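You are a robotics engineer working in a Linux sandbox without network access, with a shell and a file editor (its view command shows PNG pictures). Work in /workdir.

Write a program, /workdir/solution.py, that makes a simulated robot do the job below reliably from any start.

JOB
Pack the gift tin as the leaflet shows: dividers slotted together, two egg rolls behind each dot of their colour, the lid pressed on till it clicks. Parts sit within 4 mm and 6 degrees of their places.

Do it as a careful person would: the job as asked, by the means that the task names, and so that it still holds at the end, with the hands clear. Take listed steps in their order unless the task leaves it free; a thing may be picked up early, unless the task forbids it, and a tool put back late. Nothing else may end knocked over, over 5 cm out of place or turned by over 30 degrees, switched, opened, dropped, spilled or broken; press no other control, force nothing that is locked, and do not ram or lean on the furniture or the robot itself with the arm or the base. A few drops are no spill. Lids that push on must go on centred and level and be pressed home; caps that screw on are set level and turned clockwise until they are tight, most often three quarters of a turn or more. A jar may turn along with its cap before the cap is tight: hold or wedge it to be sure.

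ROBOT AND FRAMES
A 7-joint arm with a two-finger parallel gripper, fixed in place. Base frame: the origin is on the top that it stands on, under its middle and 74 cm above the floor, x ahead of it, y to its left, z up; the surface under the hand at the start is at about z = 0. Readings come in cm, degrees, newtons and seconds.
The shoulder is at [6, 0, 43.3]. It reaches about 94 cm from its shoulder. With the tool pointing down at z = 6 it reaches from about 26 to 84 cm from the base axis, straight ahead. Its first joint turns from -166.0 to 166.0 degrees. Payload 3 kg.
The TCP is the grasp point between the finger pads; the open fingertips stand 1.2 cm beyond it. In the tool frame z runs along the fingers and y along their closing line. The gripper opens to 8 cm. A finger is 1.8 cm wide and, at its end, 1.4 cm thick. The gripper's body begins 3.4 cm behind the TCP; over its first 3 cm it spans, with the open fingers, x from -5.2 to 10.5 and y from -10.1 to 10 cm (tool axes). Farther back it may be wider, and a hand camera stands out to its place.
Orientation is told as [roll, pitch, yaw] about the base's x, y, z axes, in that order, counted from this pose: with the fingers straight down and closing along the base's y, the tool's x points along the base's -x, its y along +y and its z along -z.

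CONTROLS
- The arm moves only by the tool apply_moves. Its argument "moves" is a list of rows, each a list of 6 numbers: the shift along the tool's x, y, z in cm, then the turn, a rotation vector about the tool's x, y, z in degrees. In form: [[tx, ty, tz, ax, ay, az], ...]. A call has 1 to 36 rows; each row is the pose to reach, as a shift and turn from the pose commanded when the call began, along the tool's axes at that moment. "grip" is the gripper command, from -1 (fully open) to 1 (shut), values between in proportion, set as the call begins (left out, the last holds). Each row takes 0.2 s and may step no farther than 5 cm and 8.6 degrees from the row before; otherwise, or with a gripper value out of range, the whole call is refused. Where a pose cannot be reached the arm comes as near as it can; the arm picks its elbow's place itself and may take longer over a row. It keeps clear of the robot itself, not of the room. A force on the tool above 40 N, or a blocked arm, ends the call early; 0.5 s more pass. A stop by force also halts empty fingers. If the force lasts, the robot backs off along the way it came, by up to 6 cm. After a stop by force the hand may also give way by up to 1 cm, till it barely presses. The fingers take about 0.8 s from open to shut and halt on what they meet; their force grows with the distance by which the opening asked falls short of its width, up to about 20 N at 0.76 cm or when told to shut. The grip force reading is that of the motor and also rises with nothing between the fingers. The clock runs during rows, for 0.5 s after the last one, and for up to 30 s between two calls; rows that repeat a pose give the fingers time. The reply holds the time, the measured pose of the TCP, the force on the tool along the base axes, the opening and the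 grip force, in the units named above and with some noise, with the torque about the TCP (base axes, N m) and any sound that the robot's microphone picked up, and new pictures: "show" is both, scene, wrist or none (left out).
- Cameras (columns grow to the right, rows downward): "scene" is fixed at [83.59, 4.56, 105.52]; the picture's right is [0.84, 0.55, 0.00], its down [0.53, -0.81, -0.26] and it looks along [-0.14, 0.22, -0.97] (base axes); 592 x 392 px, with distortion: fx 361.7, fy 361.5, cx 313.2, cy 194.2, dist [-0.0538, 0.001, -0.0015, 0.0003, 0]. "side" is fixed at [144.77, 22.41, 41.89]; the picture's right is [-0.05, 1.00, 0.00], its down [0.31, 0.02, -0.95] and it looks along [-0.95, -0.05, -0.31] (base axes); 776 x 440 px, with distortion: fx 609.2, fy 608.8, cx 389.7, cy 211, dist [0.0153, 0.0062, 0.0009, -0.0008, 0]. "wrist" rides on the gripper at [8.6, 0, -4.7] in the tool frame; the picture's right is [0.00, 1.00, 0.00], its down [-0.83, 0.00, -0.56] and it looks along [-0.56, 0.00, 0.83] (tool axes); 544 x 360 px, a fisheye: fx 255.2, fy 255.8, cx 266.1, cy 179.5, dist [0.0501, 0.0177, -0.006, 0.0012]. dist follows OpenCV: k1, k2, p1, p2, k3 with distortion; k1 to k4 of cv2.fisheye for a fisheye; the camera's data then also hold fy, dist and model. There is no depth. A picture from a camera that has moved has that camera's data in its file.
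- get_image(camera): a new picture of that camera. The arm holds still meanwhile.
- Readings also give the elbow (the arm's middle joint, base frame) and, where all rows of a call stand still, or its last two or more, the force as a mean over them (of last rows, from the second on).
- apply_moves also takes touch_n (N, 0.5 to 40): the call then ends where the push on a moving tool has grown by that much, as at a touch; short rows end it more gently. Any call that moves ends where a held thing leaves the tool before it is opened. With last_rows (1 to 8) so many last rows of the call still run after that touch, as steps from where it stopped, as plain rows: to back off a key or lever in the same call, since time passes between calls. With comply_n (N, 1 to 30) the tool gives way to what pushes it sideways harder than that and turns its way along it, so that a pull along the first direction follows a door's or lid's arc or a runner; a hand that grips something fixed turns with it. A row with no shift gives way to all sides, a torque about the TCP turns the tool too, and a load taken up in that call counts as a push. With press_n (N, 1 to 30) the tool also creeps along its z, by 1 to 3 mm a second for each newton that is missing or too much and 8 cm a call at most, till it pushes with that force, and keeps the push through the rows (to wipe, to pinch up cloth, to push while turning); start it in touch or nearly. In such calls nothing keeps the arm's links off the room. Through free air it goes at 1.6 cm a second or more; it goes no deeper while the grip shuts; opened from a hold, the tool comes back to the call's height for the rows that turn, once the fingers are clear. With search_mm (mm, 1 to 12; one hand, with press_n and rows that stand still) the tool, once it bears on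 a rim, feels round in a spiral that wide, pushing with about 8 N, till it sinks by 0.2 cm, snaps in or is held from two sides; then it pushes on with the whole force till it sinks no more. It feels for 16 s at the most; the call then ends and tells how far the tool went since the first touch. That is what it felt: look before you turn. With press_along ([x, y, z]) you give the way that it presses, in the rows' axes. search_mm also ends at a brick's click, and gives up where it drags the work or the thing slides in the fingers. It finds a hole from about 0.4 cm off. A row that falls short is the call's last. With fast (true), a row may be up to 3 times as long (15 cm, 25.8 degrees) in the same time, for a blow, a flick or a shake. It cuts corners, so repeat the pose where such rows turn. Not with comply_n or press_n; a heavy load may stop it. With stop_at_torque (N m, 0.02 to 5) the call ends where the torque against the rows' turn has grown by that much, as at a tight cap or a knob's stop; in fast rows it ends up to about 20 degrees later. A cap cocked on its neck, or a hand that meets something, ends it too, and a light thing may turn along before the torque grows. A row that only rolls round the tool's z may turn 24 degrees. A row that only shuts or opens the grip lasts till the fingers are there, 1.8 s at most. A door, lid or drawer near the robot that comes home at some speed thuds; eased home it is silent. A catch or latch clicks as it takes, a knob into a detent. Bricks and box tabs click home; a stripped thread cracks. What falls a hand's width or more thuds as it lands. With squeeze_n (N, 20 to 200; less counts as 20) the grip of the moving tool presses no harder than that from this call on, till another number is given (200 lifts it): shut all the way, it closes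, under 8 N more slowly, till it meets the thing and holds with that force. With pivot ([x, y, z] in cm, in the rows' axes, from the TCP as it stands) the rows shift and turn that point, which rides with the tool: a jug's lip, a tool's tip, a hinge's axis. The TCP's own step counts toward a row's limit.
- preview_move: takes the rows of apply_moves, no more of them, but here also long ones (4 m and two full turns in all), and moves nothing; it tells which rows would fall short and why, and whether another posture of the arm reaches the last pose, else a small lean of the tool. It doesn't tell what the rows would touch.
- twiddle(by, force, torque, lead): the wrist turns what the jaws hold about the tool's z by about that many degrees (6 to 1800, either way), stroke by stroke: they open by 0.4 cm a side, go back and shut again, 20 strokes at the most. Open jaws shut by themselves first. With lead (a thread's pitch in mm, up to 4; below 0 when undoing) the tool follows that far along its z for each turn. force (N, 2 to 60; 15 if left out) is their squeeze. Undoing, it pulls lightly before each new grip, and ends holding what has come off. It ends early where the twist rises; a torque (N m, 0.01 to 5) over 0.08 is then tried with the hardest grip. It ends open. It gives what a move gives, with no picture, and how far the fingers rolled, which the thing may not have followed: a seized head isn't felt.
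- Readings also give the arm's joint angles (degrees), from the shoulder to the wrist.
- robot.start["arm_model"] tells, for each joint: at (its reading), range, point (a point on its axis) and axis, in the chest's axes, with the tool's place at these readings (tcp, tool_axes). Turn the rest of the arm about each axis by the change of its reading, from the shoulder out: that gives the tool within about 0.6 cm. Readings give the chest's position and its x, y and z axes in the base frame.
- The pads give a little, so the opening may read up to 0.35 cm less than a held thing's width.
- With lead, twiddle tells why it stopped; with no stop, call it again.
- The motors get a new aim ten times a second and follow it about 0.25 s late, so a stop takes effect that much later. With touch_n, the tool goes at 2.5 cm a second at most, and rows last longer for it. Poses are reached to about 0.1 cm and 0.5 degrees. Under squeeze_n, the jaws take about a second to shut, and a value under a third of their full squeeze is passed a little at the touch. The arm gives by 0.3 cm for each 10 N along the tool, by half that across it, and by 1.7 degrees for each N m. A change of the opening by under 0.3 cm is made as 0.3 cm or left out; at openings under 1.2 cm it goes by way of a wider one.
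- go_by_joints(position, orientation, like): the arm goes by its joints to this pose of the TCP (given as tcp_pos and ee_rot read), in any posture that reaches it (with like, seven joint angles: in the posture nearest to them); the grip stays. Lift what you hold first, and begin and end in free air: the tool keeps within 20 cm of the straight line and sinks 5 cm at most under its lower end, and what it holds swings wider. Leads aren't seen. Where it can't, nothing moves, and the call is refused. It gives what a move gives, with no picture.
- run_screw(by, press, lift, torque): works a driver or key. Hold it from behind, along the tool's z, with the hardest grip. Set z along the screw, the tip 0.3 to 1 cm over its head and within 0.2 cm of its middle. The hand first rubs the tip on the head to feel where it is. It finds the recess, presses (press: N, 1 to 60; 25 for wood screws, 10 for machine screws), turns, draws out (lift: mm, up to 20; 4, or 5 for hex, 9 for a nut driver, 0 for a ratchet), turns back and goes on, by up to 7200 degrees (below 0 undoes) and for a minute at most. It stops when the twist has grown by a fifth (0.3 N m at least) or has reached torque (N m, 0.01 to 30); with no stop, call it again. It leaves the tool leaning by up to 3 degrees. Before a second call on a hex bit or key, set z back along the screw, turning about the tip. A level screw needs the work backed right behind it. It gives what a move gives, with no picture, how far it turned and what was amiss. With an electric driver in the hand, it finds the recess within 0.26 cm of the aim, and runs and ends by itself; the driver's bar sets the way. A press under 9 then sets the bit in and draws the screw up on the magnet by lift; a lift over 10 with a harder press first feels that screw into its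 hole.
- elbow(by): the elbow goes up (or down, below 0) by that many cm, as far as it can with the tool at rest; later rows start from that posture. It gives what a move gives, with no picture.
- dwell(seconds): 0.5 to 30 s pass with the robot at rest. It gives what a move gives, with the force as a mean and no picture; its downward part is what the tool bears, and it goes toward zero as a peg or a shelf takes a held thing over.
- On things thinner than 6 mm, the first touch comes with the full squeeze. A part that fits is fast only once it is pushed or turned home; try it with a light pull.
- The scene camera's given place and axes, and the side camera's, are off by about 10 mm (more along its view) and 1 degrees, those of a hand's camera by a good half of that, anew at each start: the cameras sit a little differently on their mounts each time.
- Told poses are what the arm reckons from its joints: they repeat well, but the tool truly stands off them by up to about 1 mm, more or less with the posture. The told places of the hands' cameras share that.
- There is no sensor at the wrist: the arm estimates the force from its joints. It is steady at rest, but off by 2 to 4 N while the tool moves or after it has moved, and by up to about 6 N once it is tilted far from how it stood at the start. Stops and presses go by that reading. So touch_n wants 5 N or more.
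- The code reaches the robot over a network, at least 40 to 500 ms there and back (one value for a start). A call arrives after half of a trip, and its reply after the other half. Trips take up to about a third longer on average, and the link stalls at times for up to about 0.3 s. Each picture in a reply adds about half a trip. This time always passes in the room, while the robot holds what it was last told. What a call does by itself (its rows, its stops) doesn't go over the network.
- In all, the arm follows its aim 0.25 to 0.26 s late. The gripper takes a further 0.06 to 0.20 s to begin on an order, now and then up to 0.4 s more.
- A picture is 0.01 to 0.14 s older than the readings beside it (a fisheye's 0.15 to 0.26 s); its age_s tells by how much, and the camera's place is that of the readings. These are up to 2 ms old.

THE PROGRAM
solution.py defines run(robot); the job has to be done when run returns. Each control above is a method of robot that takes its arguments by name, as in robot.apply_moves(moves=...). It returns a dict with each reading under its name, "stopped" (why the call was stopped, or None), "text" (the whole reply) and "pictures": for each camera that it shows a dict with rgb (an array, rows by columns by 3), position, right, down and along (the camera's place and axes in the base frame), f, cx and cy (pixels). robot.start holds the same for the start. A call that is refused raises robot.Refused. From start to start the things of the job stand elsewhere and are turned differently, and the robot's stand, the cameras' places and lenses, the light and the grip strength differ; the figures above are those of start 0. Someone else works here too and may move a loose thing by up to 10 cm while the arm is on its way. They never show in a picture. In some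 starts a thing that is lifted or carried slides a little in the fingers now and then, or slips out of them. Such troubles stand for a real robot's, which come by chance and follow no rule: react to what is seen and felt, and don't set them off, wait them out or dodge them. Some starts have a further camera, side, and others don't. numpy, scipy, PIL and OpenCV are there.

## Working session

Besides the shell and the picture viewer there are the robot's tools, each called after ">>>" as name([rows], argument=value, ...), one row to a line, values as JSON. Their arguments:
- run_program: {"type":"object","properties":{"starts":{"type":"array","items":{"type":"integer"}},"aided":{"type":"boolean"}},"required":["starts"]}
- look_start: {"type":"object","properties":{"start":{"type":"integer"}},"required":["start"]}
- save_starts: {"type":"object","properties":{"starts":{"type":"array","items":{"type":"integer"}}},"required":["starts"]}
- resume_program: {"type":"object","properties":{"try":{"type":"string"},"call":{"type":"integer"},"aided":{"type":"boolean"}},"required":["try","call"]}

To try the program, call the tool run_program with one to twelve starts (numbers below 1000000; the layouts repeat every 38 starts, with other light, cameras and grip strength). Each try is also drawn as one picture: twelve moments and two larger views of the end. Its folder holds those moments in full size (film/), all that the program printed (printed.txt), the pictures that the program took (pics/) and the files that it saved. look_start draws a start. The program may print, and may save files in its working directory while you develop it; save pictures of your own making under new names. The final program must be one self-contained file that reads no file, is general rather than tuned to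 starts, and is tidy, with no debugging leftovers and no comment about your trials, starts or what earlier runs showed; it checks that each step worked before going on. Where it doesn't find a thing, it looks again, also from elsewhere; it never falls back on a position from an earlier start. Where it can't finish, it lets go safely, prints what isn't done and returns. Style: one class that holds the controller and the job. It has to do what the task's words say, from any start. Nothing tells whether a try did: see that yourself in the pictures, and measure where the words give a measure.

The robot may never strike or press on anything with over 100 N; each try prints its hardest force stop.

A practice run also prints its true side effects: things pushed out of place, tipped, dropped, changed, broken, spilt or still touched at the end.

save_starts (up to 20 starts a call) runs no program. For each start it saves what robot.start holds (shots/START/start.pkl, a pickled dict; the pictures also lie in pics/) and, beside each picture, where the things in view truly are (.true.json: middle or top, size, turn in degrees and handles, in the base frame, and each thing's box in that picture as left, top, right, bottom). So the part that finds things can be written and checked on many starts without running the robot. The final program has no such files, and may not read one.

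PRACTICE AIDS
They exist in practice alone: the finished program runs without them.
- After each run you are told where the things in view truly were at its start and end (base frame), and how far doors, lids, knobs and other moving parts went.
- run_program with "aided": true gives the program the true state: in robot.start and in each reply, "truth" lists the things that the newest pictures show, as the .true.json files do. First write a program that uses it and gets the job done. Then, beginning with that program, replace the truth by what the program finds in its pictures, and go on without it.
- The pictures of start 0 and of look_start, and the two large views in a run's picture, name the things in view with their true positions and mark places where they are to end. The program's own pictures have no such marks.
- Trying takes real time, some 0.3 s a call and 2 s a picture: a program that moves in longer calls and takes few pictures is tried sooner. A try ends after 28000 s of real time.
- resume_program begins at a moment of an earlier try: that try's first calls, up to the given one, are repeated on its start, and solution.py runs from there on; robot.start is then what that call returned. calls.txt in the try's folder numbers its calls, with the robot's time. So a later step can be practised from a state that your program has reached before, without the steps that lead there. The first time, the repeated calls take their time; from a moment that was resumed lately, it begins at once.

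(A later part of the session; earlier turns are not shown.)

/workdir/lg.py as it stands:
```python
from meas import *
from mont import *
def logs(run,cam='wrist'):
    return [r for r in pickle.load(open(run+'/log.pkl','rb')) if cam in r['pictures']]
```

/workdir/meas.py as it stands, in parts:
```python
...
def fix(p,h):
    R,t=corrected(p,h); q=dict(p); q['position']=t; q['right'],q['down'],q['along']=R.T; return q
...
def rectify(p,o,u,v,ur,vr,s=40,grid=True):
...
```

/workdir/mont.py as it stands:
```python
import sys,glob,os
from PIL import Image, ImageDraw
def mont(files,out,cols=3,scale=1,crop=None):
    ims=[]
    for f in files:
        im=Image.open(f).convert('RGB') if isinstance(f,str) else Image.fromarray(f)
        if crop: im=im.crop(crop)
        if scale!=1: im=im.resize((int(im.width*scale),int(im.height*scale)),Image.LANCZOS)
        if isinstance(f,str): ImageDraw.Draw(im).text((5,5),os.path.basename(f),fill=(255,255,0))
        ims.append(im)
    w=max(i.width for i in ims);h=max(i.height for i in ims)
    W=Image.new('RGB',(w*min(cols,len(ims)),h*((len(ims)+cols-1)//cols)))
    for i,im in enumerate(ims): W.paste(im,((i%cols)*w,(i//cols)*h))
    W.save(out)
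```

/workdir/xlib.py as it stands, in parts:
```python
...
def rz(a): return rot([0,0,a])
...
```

```bash
cd /workdir; cat xlib.py; echo ------; diff solution.py xlib.py | head -150; ls runs runs/006_start0 | head -40; ls v
```

```text
import numpy as np, pickle
from scipy.spatial.transform import Rotation as Rot
R0=np.diag([-1.,1,-1])
def rot(v): return Rot.from_rotvec(np.radians(v)).as_matrix()
def rz(a): return rot([0,0,a])
def ori(yaw,tilt=0): return rz(yaw)@rot([0,-tilt,0])@R0
class X:
    def __init__(s,robot):
        s.r=robot; s.st=robot.start; s.sync(); s.log=[]
    def sync(s):
        s.p=np.array(s.st['tcp_pos'],float); s.R=Rot.from_euler('xyz',s.st['ee_rot'],degrees=True).as_matrix()@R0
    def rows(s,p,R,step=4.5,ang=8):
        d=s.R.T@(np.array(p)-s.p); w=np.degrees(Rot.from_matrix(s.R.T@R).as_rotvec())
        n=int(max(1,np.ceil(np.linalg.norm(d)/step),np.ceil(np.linalg.norm(w)/ang)))
        return [list(np.r_[d,w]*(i+1)/n) for i in range(n)]
    def pr(s,tag):
        t=s.st; print(tag,t['clock'],t['tcp_pos'],t['ee_rot'],'F',t['force'],'w',t['grip_width'],t['gripper_force'],t['stopped'],t['joint angles'],{k:v for k,v in t.items() if k not in('clock','tcp_pos','ee_rot','force','grip_width','gripper_force','stopped','joint angles','text','pictures','truth','elbow','chest position','chest axes','torque','arm_model','mean force') and 'joints allow' not in k})
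    def go(s,p,R=None,step=4.5,hold=1,**k):
        if R is None: R=s.R
        rows=s.rows(p,R,step); rows+= [rows[-1]]*hold
        s.st=s.r.apply_moves(moves=rows,**k); s.p=np.array(p,float); s.R=R
        s.pr('go %s'%np.round(p,2))
        if s.st['stopped'] or 'out of reach' in s.st['text']: s.sync()
    def grip(s,w,n=2,**k):
        s.st=s.r.apply_moves(moves=[[0]*6]*n,grip=float(np.clip(1-w/4,-1,1)),**k); s.pr('grip %s'%w)
    def jgo(s,p,R,like=None):
        e=Rot.from_matrix(R@R0).as_euler('xyz',degrees=True)
        k={} if like is None else dict(like=list(map(float,like)))
        s.st=s.r.go_by_joints(position=list(map(float,p)),orientation=list(e),**k); s.p=np.array(p,float); s.R=R; s.pr('jgo %s'%np.round(p,2))
    def shot(s,name,cams=('wrist',),wait=0.6):
        if wait: s.st=s.r.dwell(seconds=wait)
        for c in cams:
            r=s.r.get_image(camera=c); r['name']=name; r['st']={k:v for k,v in s.st.items() if k!='pictures'}; s.log.append(r)
        pickle.dump(s.log,open('log.pkl','wb'))
        return r
    def tell(s,r,key,near=None):
        for t in r.get('truth',[]):
            if key in t['name'] and (near is None or np.hypot(*(np.array(t['centre'][:2])-near[:2]))<9): print('   TRUTH',t['name'],t['centre'],t['yaw'],t['tilt'],t['foot_top_z'])
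    def look(s,name,target,yaw,h,tilt=0):
        R=ori(yaw,tilt); c=np.array([8.6,0,-4.7]); a=R@np.array([-.56,0,.83])
        s.go(np.array(target,float)-a*h-R@c,R); return s.shot(name)
    def told(s):
        return np.array(s.st['tcp_pos'],float),Rot.from_euler('xyz',s.st['ee_rot'],degrees=True).as_matrix()@R0
    def tie(s,name,cams=('wrist',)):
        r=s.shot(name,cams,wait=0); p=s.log[-len(cams)]['pictures']['wrist']
        u,_,v=np.linalg.svd(np.array([p['right'],p['down'],p['along']]).T); R=u@v@np.array([[0,-.8269,-.5624],[1,0,0],[0,-.5624,.8269]]).T
        t=p['position']-R@[8.58,0,-4.72]; tp,tR=s.told(); s.dp=t-tp; s.dR=R@tR.T
        return r
    def now(s):
        tp,tR=s.told(); return tp+s.dp,s.dR@tR
    def fine(s,p,R,**k):
        a,A=s.now(); d=np.array(p)-a
        s.go(s.p+d,Rot.from_matrix(R@A.T@s.R).as_matrix(),**k); a,A=s.now()
        print('     err',(a-p).round(2),Rot.from_matrix(A@R.T).as_rotvec(degrees=True).round(2))
------
55,107d54
< def run(robot):
<     x=X(robot); up=np.array([0,0,1.])
<     tin=np.array([52.97,26.96,0]); ty=-0.2; Rt=rz(ty)
<     def like(p,yaw,q2=10,q4=140):
<         az=np.degrees(np.arctan2(p[1],p[0]-6)); return [az,q2,0,q4,0,30,az-yaw]
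<     def fly(p,yaw,tilt=0): x.jgo(p,ori(yaw,tilt),like(p,yaw))
<     def put(c,R,hover,zs,key):
<         x.go(c+up*(hover+1.5),R,step=2); r=x.tie('hover',('wrist','side')); x.tell(r,key,tin)
<         x.fine(c+up*(hover+.7),R,step=.4); x.fine(c+up*hover,R,step=.4)
<         for z in zs:
<             x.fine(c+up*z,R,step=0.4,touch_n=5)
<             if x.st['stopped']: break
<         r=x.shot('in',wait=0); x.tell(r,key,tin)
<     L=np.array([33.8,22.7,0]); R=ori(-33); x.grip(2.4); fly(L+up*16,-33)
<     x.go(L+up*8.3,R,step=2); x.grip(0,squeeze_n=20); x.go(L+up*19,R,step=2)
<     fly(tin+up*20,ty); R=ori(ty)
<     put(tin,R,15.1,(14.3,13.3,11,8.8,8.2),'long')
<     x.grip(1.3); x.go(tin+up*16,R,step=2); r=x.shot('doneL'); x.tell(r,'long')
<     t=tin+up*7
<     x.look('tinL',t,90,18,-10); x.look('tinL',t,45,18,-10)
<     S=[(np.array(a),b) for a,b in (([34.4,12.1,0],0),([30.9,14.4,0],25),([27.4,16.75,0],25),([23.9,19.05,0],40))]
<     for k,(s,tilt) in enumerate(S):
<         R=ori(57,-tilt); x.go([x.p[0],x.p[1],22],x.R); x.grip(2.0); fly(s+up*16,57,-tilt); x.shot('preS'); x.go(s+up*8.5,R,step=2); x.shot('atS',('wrist','side'))
<         x.grip(0); x.go(s+up*19,R,step=2); r=x.shot('heldS'); x.tell(r,'short',s)
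<         c=tin+Rt@[(-1.5+k)*2.64,0,0]; R=ori(90+ty,-tilt); fly(c+up*21,90+ty,-tilt)
<         put(c,R,16.6,(15.5,14,12,10.7),'short')
<         x.grip(1.3); x.go(c+up*16,R,step=2); r=x.shot('doneS'); x.tell(r,'short',tin)
<         if k==0:
<             x.grip(0); x.go(c+up*12.2,R,step=2);  x.go(c+up*9.8,R,step=0.3,touch_n=8); x.go(c+up*16,R,step=2); r=x.shot('pushS'); x.tell(r,'divider',tin)
<     x.look('tinS',t,90,18,-10); x.look('tinS',t,45,18,-10); x.look('tinS',t,0,18,-20)
<     for k,(s,tilt) in enumerate([(np.array([74.7,25.1,0]),0),(np.array([70.9,27.6,0]),0),(np.array([89.2,22,0]),28)]):
<         yaw=-33 if k<2 else 15-180+360*0
<         if k==2: tilt=-tilt
<         R=ori(yaw,tilt); x.go([x.p[0],x.p[1],22],x.R); x.grip(3.4)
<         if k<2: fly(s+up*16,yaw)
<         else: x.jgo(s+up*16,R,[15,70,0,40,0,50,-180])
<         x.shot('preR'); x.go(s+up*8.8,R,step=2); x.shot('atR',('wrist','side'))
<         if k!=1: x.grip(0)
<         else:
<             x.grip(2.3); x.grip(2.0-0.05);x.grip(1.6)
<         r=x.shot('gripR'); x.tell(r,'roll',s); x.go(s+up*20,R,step=2); r=x.shot('heldR'); x.tell(r,'roll',s)
<         c=tin+Rt@[-5.25+2.63*k,1.3,0]
<         if k<2: R=ori(ty); fly(c+up*21,ty)
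<         else: R=ori(180,tilt); x.jgo(c+up*21,R,[30,30,0,110,0,0,-150])
<         put(c,R,17.6,(16,14,11.3),'roll')
<         x.grip(3); x.go(c+up*18,R,step=2); r=x.shot('doneR'); x.tell(r,'roll',tin)
<     s=np.array([25.5,36,0]); R=ori(0); x.grip(8); x.go([x.p[0],x.p[1],24],x.R); fly(s+up*16,0); x.go(s+[0,0,9],R); x.shot('preD'); x.go(s+[0,0,2.9],R,step=2); x.shot('atD')
<     x.grip(0); x.shot('gripD'); x.go(s+[0,0,20],R,step=2); r=x.shot('heldD'); x.tell(r,'lid')
<     R=ori(ty); fly(tin+up*20,ty); put(tin,R,13.2,(12,11),'lid')
<     for z in (10.5,10,9.6,9.3,9.0,8.7,8.4,8.1):
<         x.fine(tin+[0,0,z],R,step=0.2,touch_n=30); r=x.shot('inD',wait=0); x.tell(r,'lid')
<         if x.st['force'][2]>25: break
<     x.grip(8); x.go(tin+[0,0,20],R,step=2); r=x.shot('doneD',('wrist','side')); x.tell(r,'lid')
runs:
003_start4
004_start0
005_start0
006_start0

runs/006_start0:
calls.txt
film
film.png
log.pkl
pics
printed.txt
solution.py
a.png
b.png
c.png
m0.png
m1.png
m2.png
p.txt
s0_scene.png
s0_side.png
s0_wrist.png
```

```bash
cd /workdir; python -c "
from lg import *
L=logs('runs/004_start0')
print([(i,r['name']) for i,r in enumerate(L)])
mont([r['pictures']['wrist']['rgb'] for r in L[:12]],'v/a.png',3)
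mont([r['pictures']['wrist']['rgb'] for r in L[12:24]],'v/b.png',3)
mont([f'shots/{s}/pics/000_scene.png' for s in range(0,12)],'v/c.png',3)
"
```

```text
[(0, 'top'), (1, 'tin'), (2, 'tin'), (3, 'tin'), (4, 'tin'), (5, 'tin'), (6, 'tin'), (7, 'tin'), (8, 'tin'), (9, 'tin'), (10, 'leaf'), (11, 'div'), (12, 'div'), (13, 'div'), (14, 'div'), (15, 'div'), (16, 'lid'), (17, 'lid'), (18, 'lid'), (19, 'roll'), (20, 'roll'), (21, 'roll')]
```

View /workdir/v/a.png

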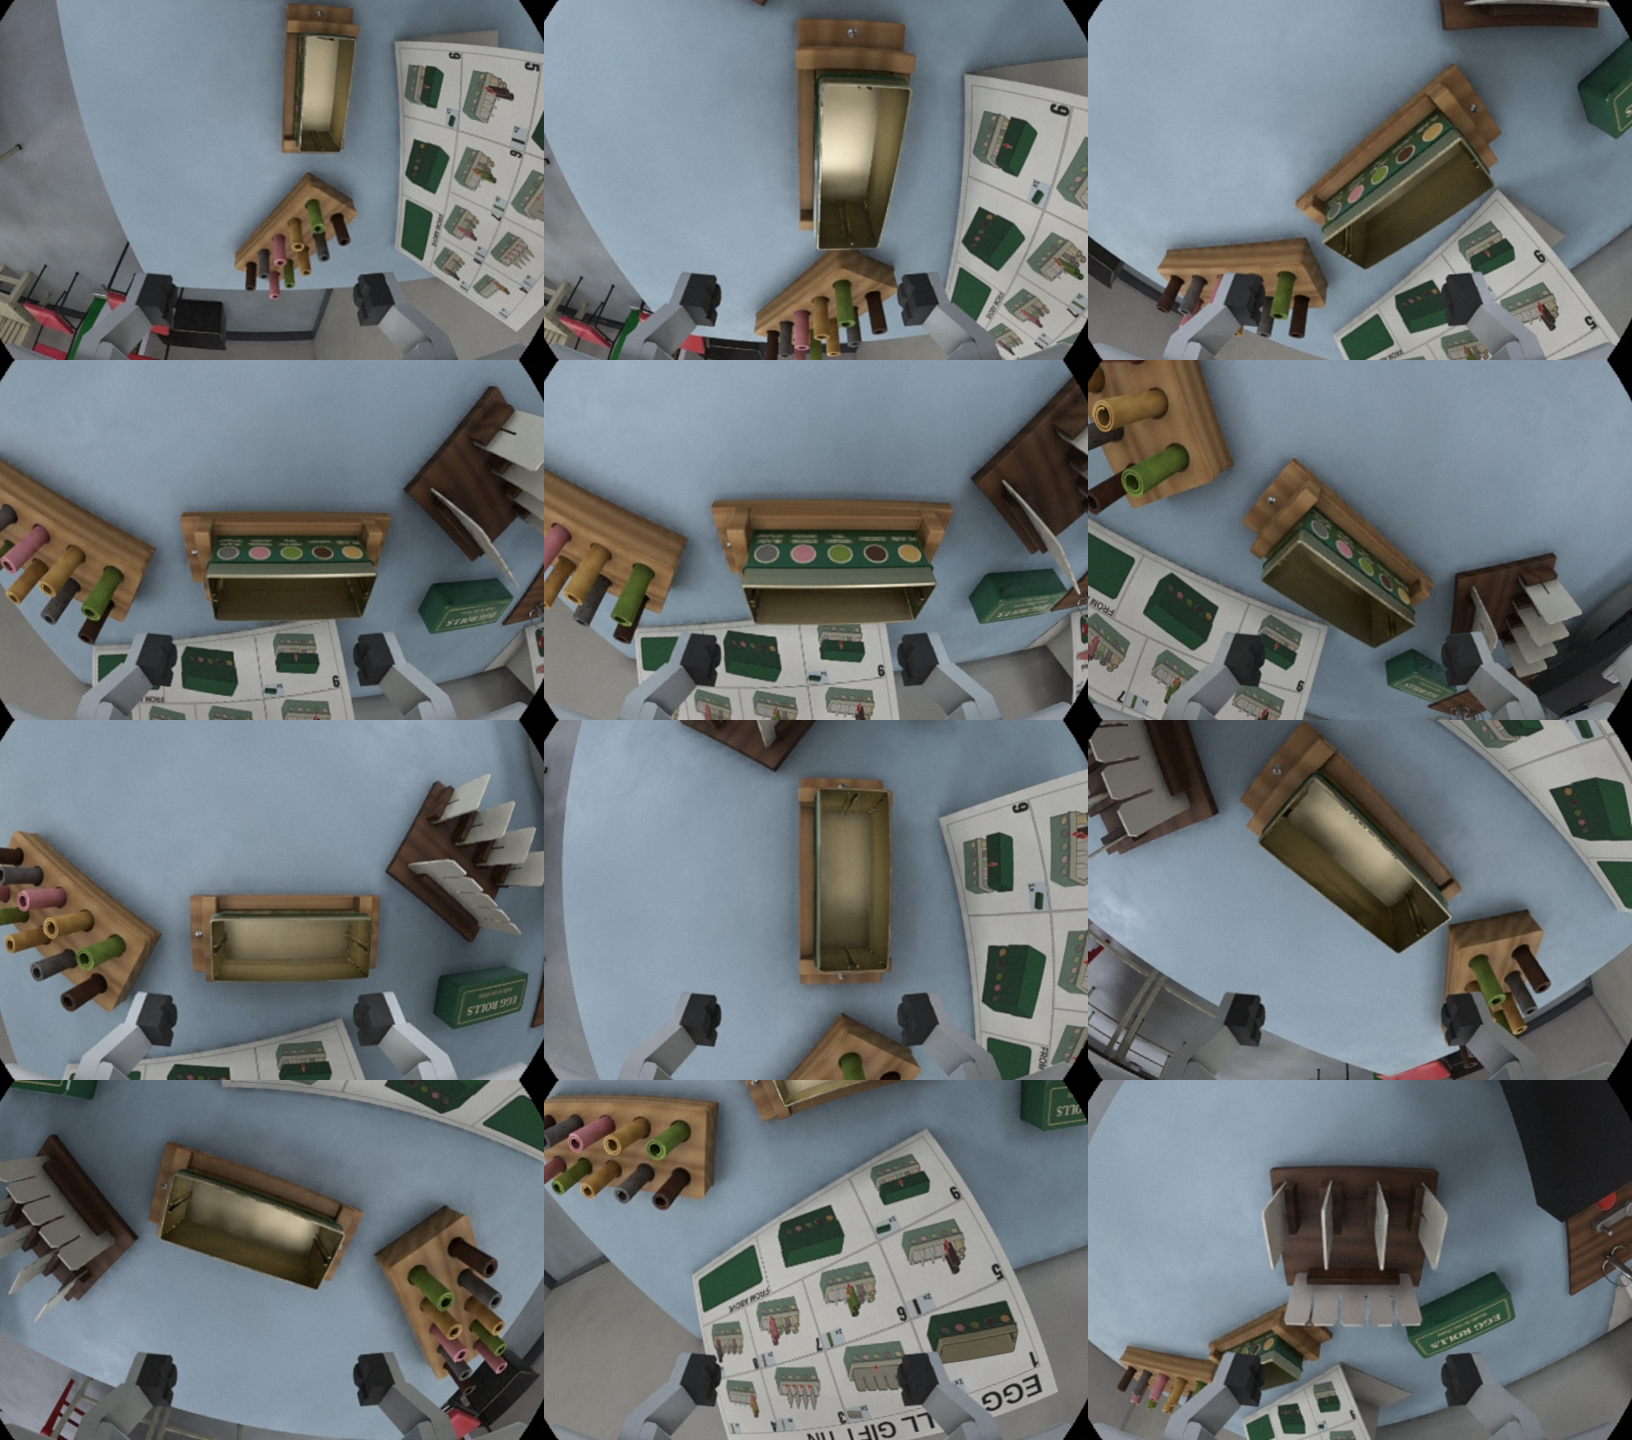

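View /workdir/v/b.png

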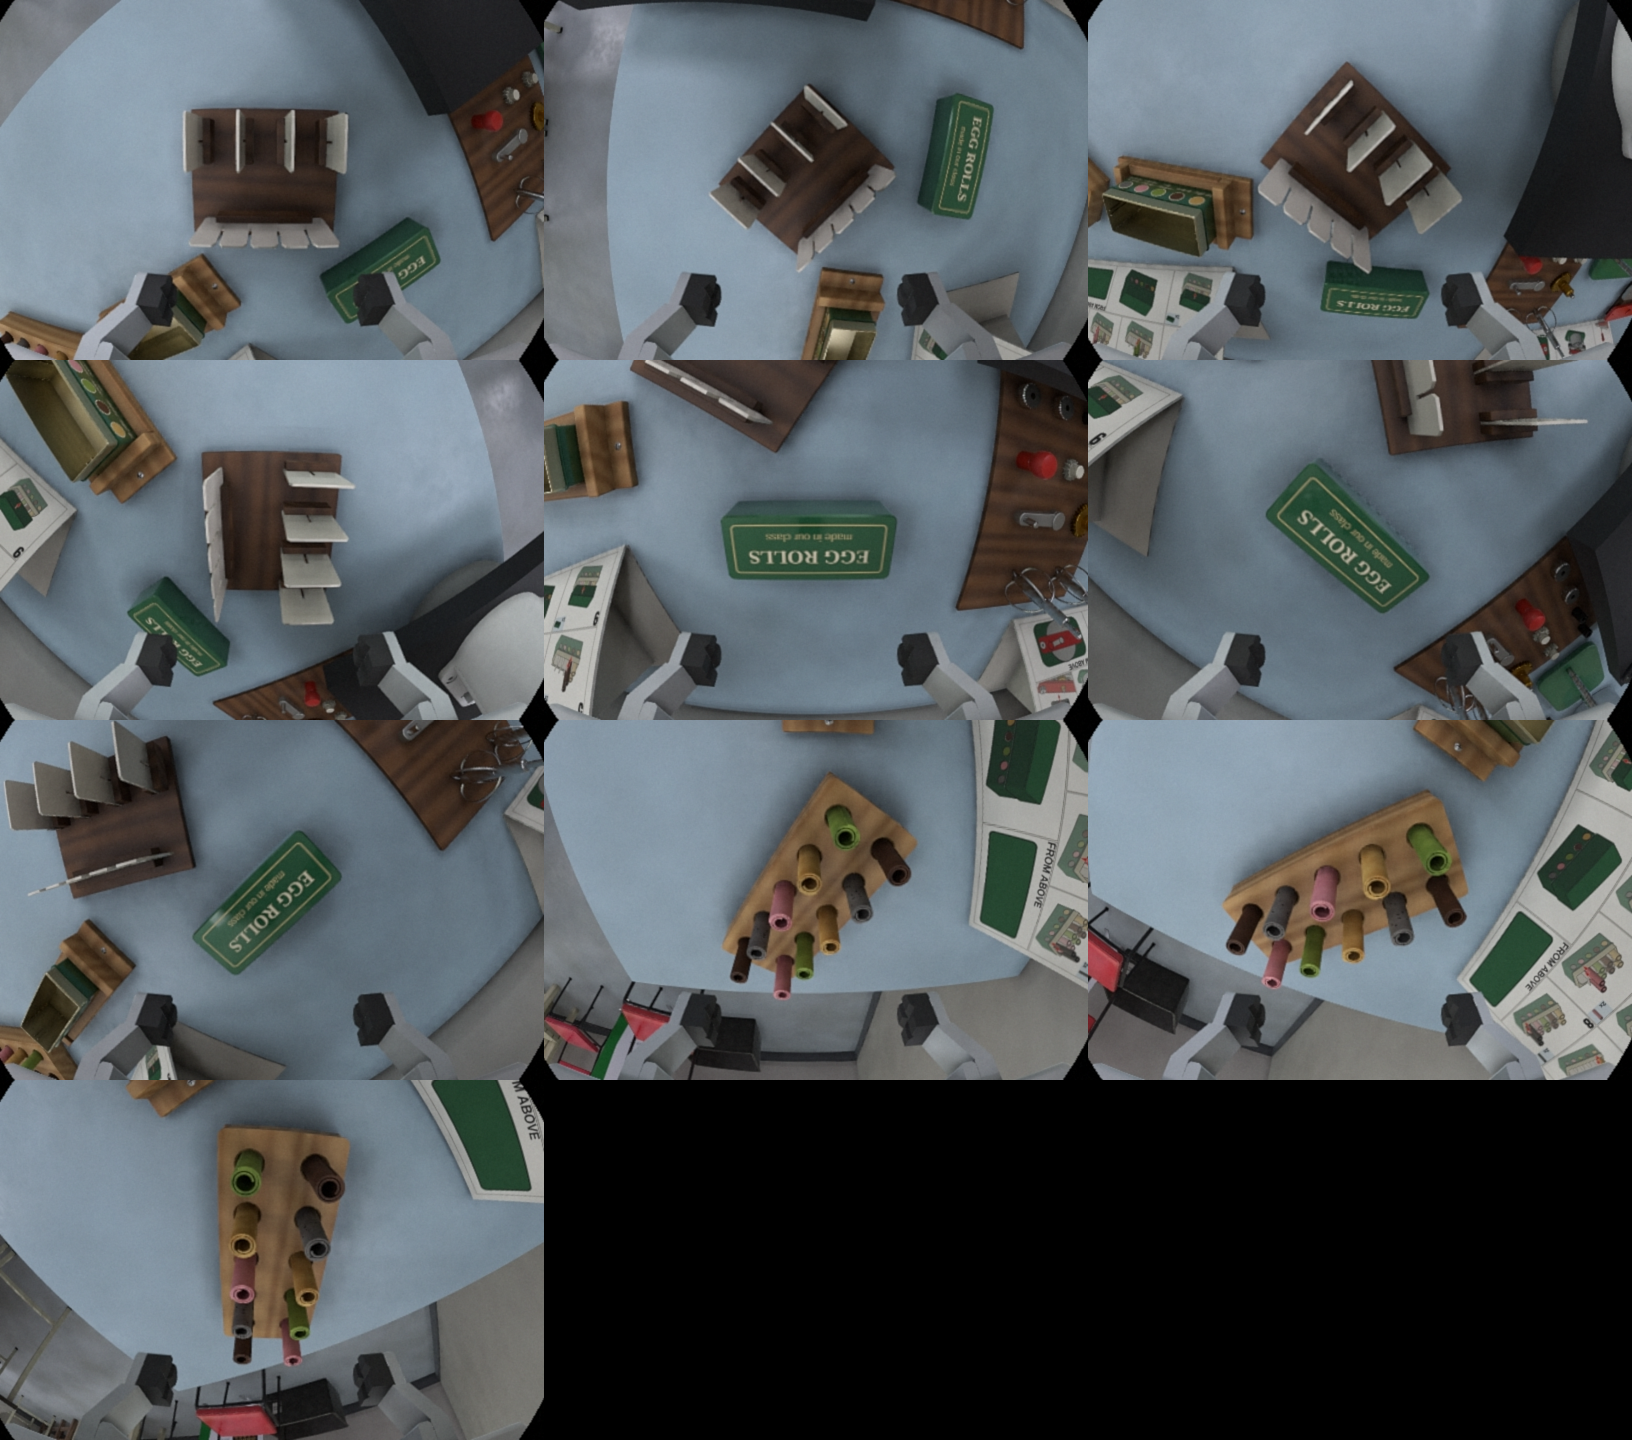

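View /workdir/v/c.png

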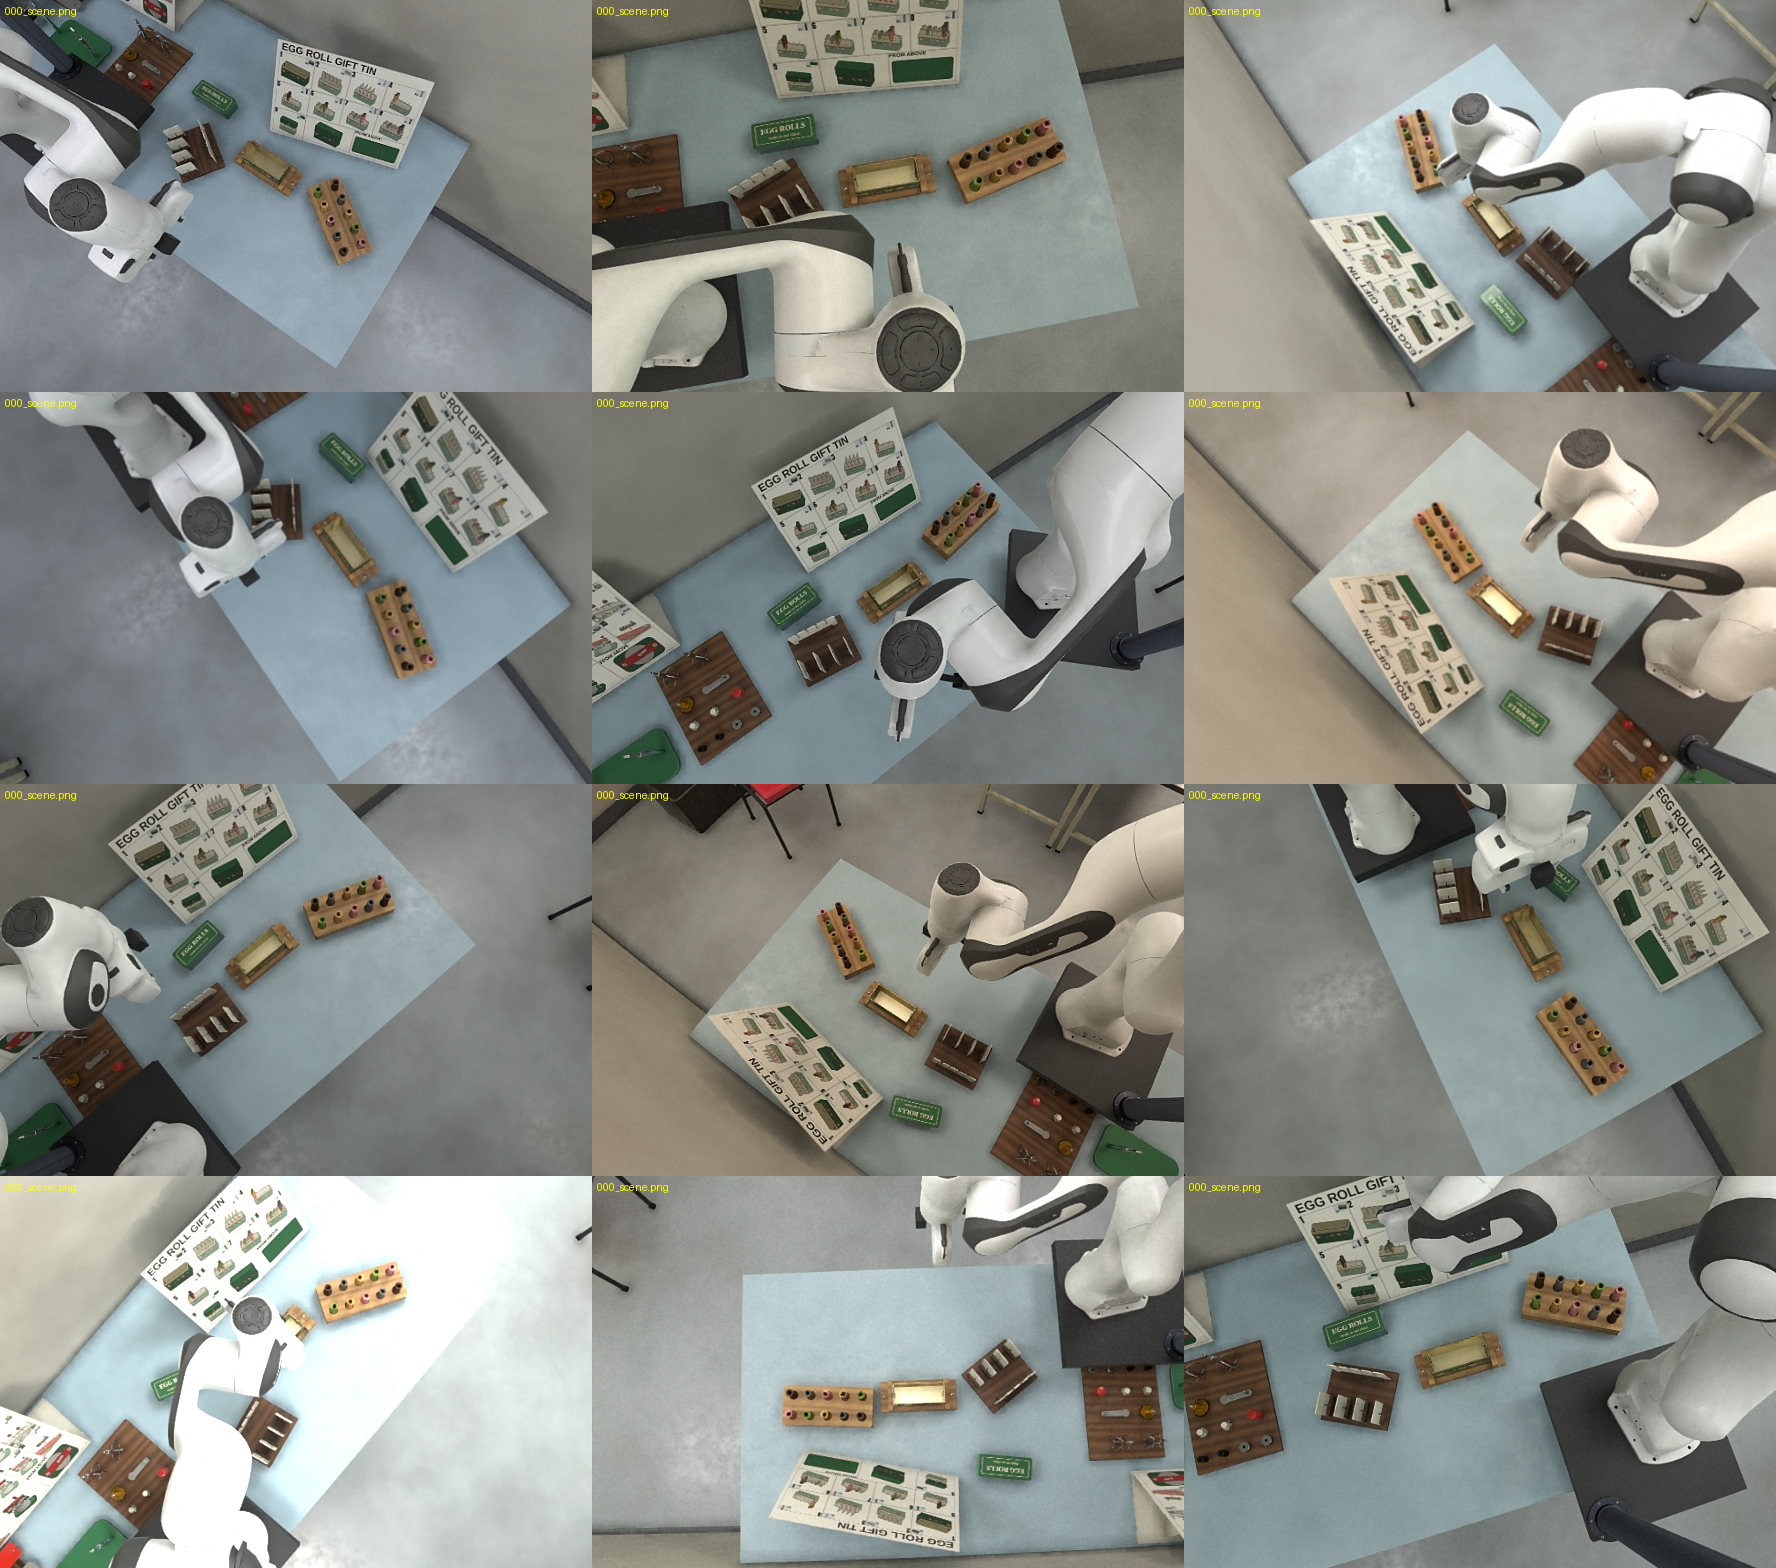

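```bash
cd /workdir; mkdir -p dev; cat > dev/cal0.py <<'E'
import sys; sys.path.insert(0,'/workdir')
from lg import *
L=logs('/workdir/runs/004_start0'); h=np.array([0.025,-0.62,-0.62,0.46,0.30,0.05])
P=[fix(r['pictures']['wrist'],h) for r in L]
c=np.array([52.97,26.96,0]); Rt=rz(-0.2)
ims=[rectify(P[i],c+[0,0,z],Rt[:,0],Rt[:,1],(-11.5,11.5),(-5.5,5.5),s=35) for i,z in ((6,7.7),(7,7.7),(6,1.2),(7,1.2),(4,1.2),(4,4.0),(1,4.0),(8,4.0))]
mont(ims,'/workdir/v/a.png',2)
E
python dev/cal0.py; cat shots/3/pics/000_scene.true.json | head -c 1500
```

```text
{"time_s": 0.0, "things": [{"name": "long divider", "centre": [36.0, 21.6, 5.1], "size": [13.0, 0.2, 7.7], "yaw": -32.0, "tilt": 0, "foot_top_z": [1.2, 8.9], "box": [292, 87, 295, 139]}, {"name": "short divider", "centre": [26.1, 17.7, 5.1], "size": [4.9, 0.2, 7.7], "yaw": 58.0, "tilt": 0, "foot_top_z": [1.2, 8.9], "box": [253, 87, 271, 98]}, {"name": "short divider", "centre": [29.7, 15.5, 5.1], "size": [4.9, 0.2, 7.7], "yaw": 58.0, "tilt": 0, "foot_top_z": [1.2, 8.9], "box": [250, 102, 272, 113]}, {"name": "short divider", "centre": [33.3, 13.3, 5.1], "size": [4.9, 0.2, 7.7], "yaw": 58.0, "tilt": 0, "foot_top_z": [1.2, 8.9], "box": [251, 117, 273, 127]}, {"name": "short divider", "centre": [36.8, 11.1, 5.1], "size": [4.9, 0.2, 7.7], "yaw": 58.0, "tilt": 0, "foot_top_z": [1.2, 8.9]}, {"name": "plain egg roll", "centre": [80.0, 28.4, 5.1], "size": [2.0, 2.0, 8.5], "yaw": -106.0, "tilt": 0, "foot_top_z": [0.8, 9.3], "box": [407, 228, 421, 237]}, {"name": "plain egg roll", "centre": [74.2, 24.5, 5.1], "size": [2.0, 2.0, 8.5], "yaw": -59.0, "tilt": 0, "foot_top_z": [0.8, 9.3], "box": [381, 218, 394, 228]}, {"name": "cocoa egg roll", "centre": [87.5, 20.8, 5.1], "size": [2.0, 2.0, 8.5], "yaw": -12.0, "tilt": 0, "foot_top_z": [0.8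, 9.3], "box": [401, 270, 414, 279]}, {"name": "cocoa egg roll", "centre": [71.2, 30.9, 5.1], "size": [2.0, 2.0, 8.5], "yaw": 35.0, "tilt": 0, "foot_top_z": [0.8, 9.3], "box": [395, 193, 407, 205]}, {"name": "green tea egg roll", "centre": [69.7, 25.7, 5.
```

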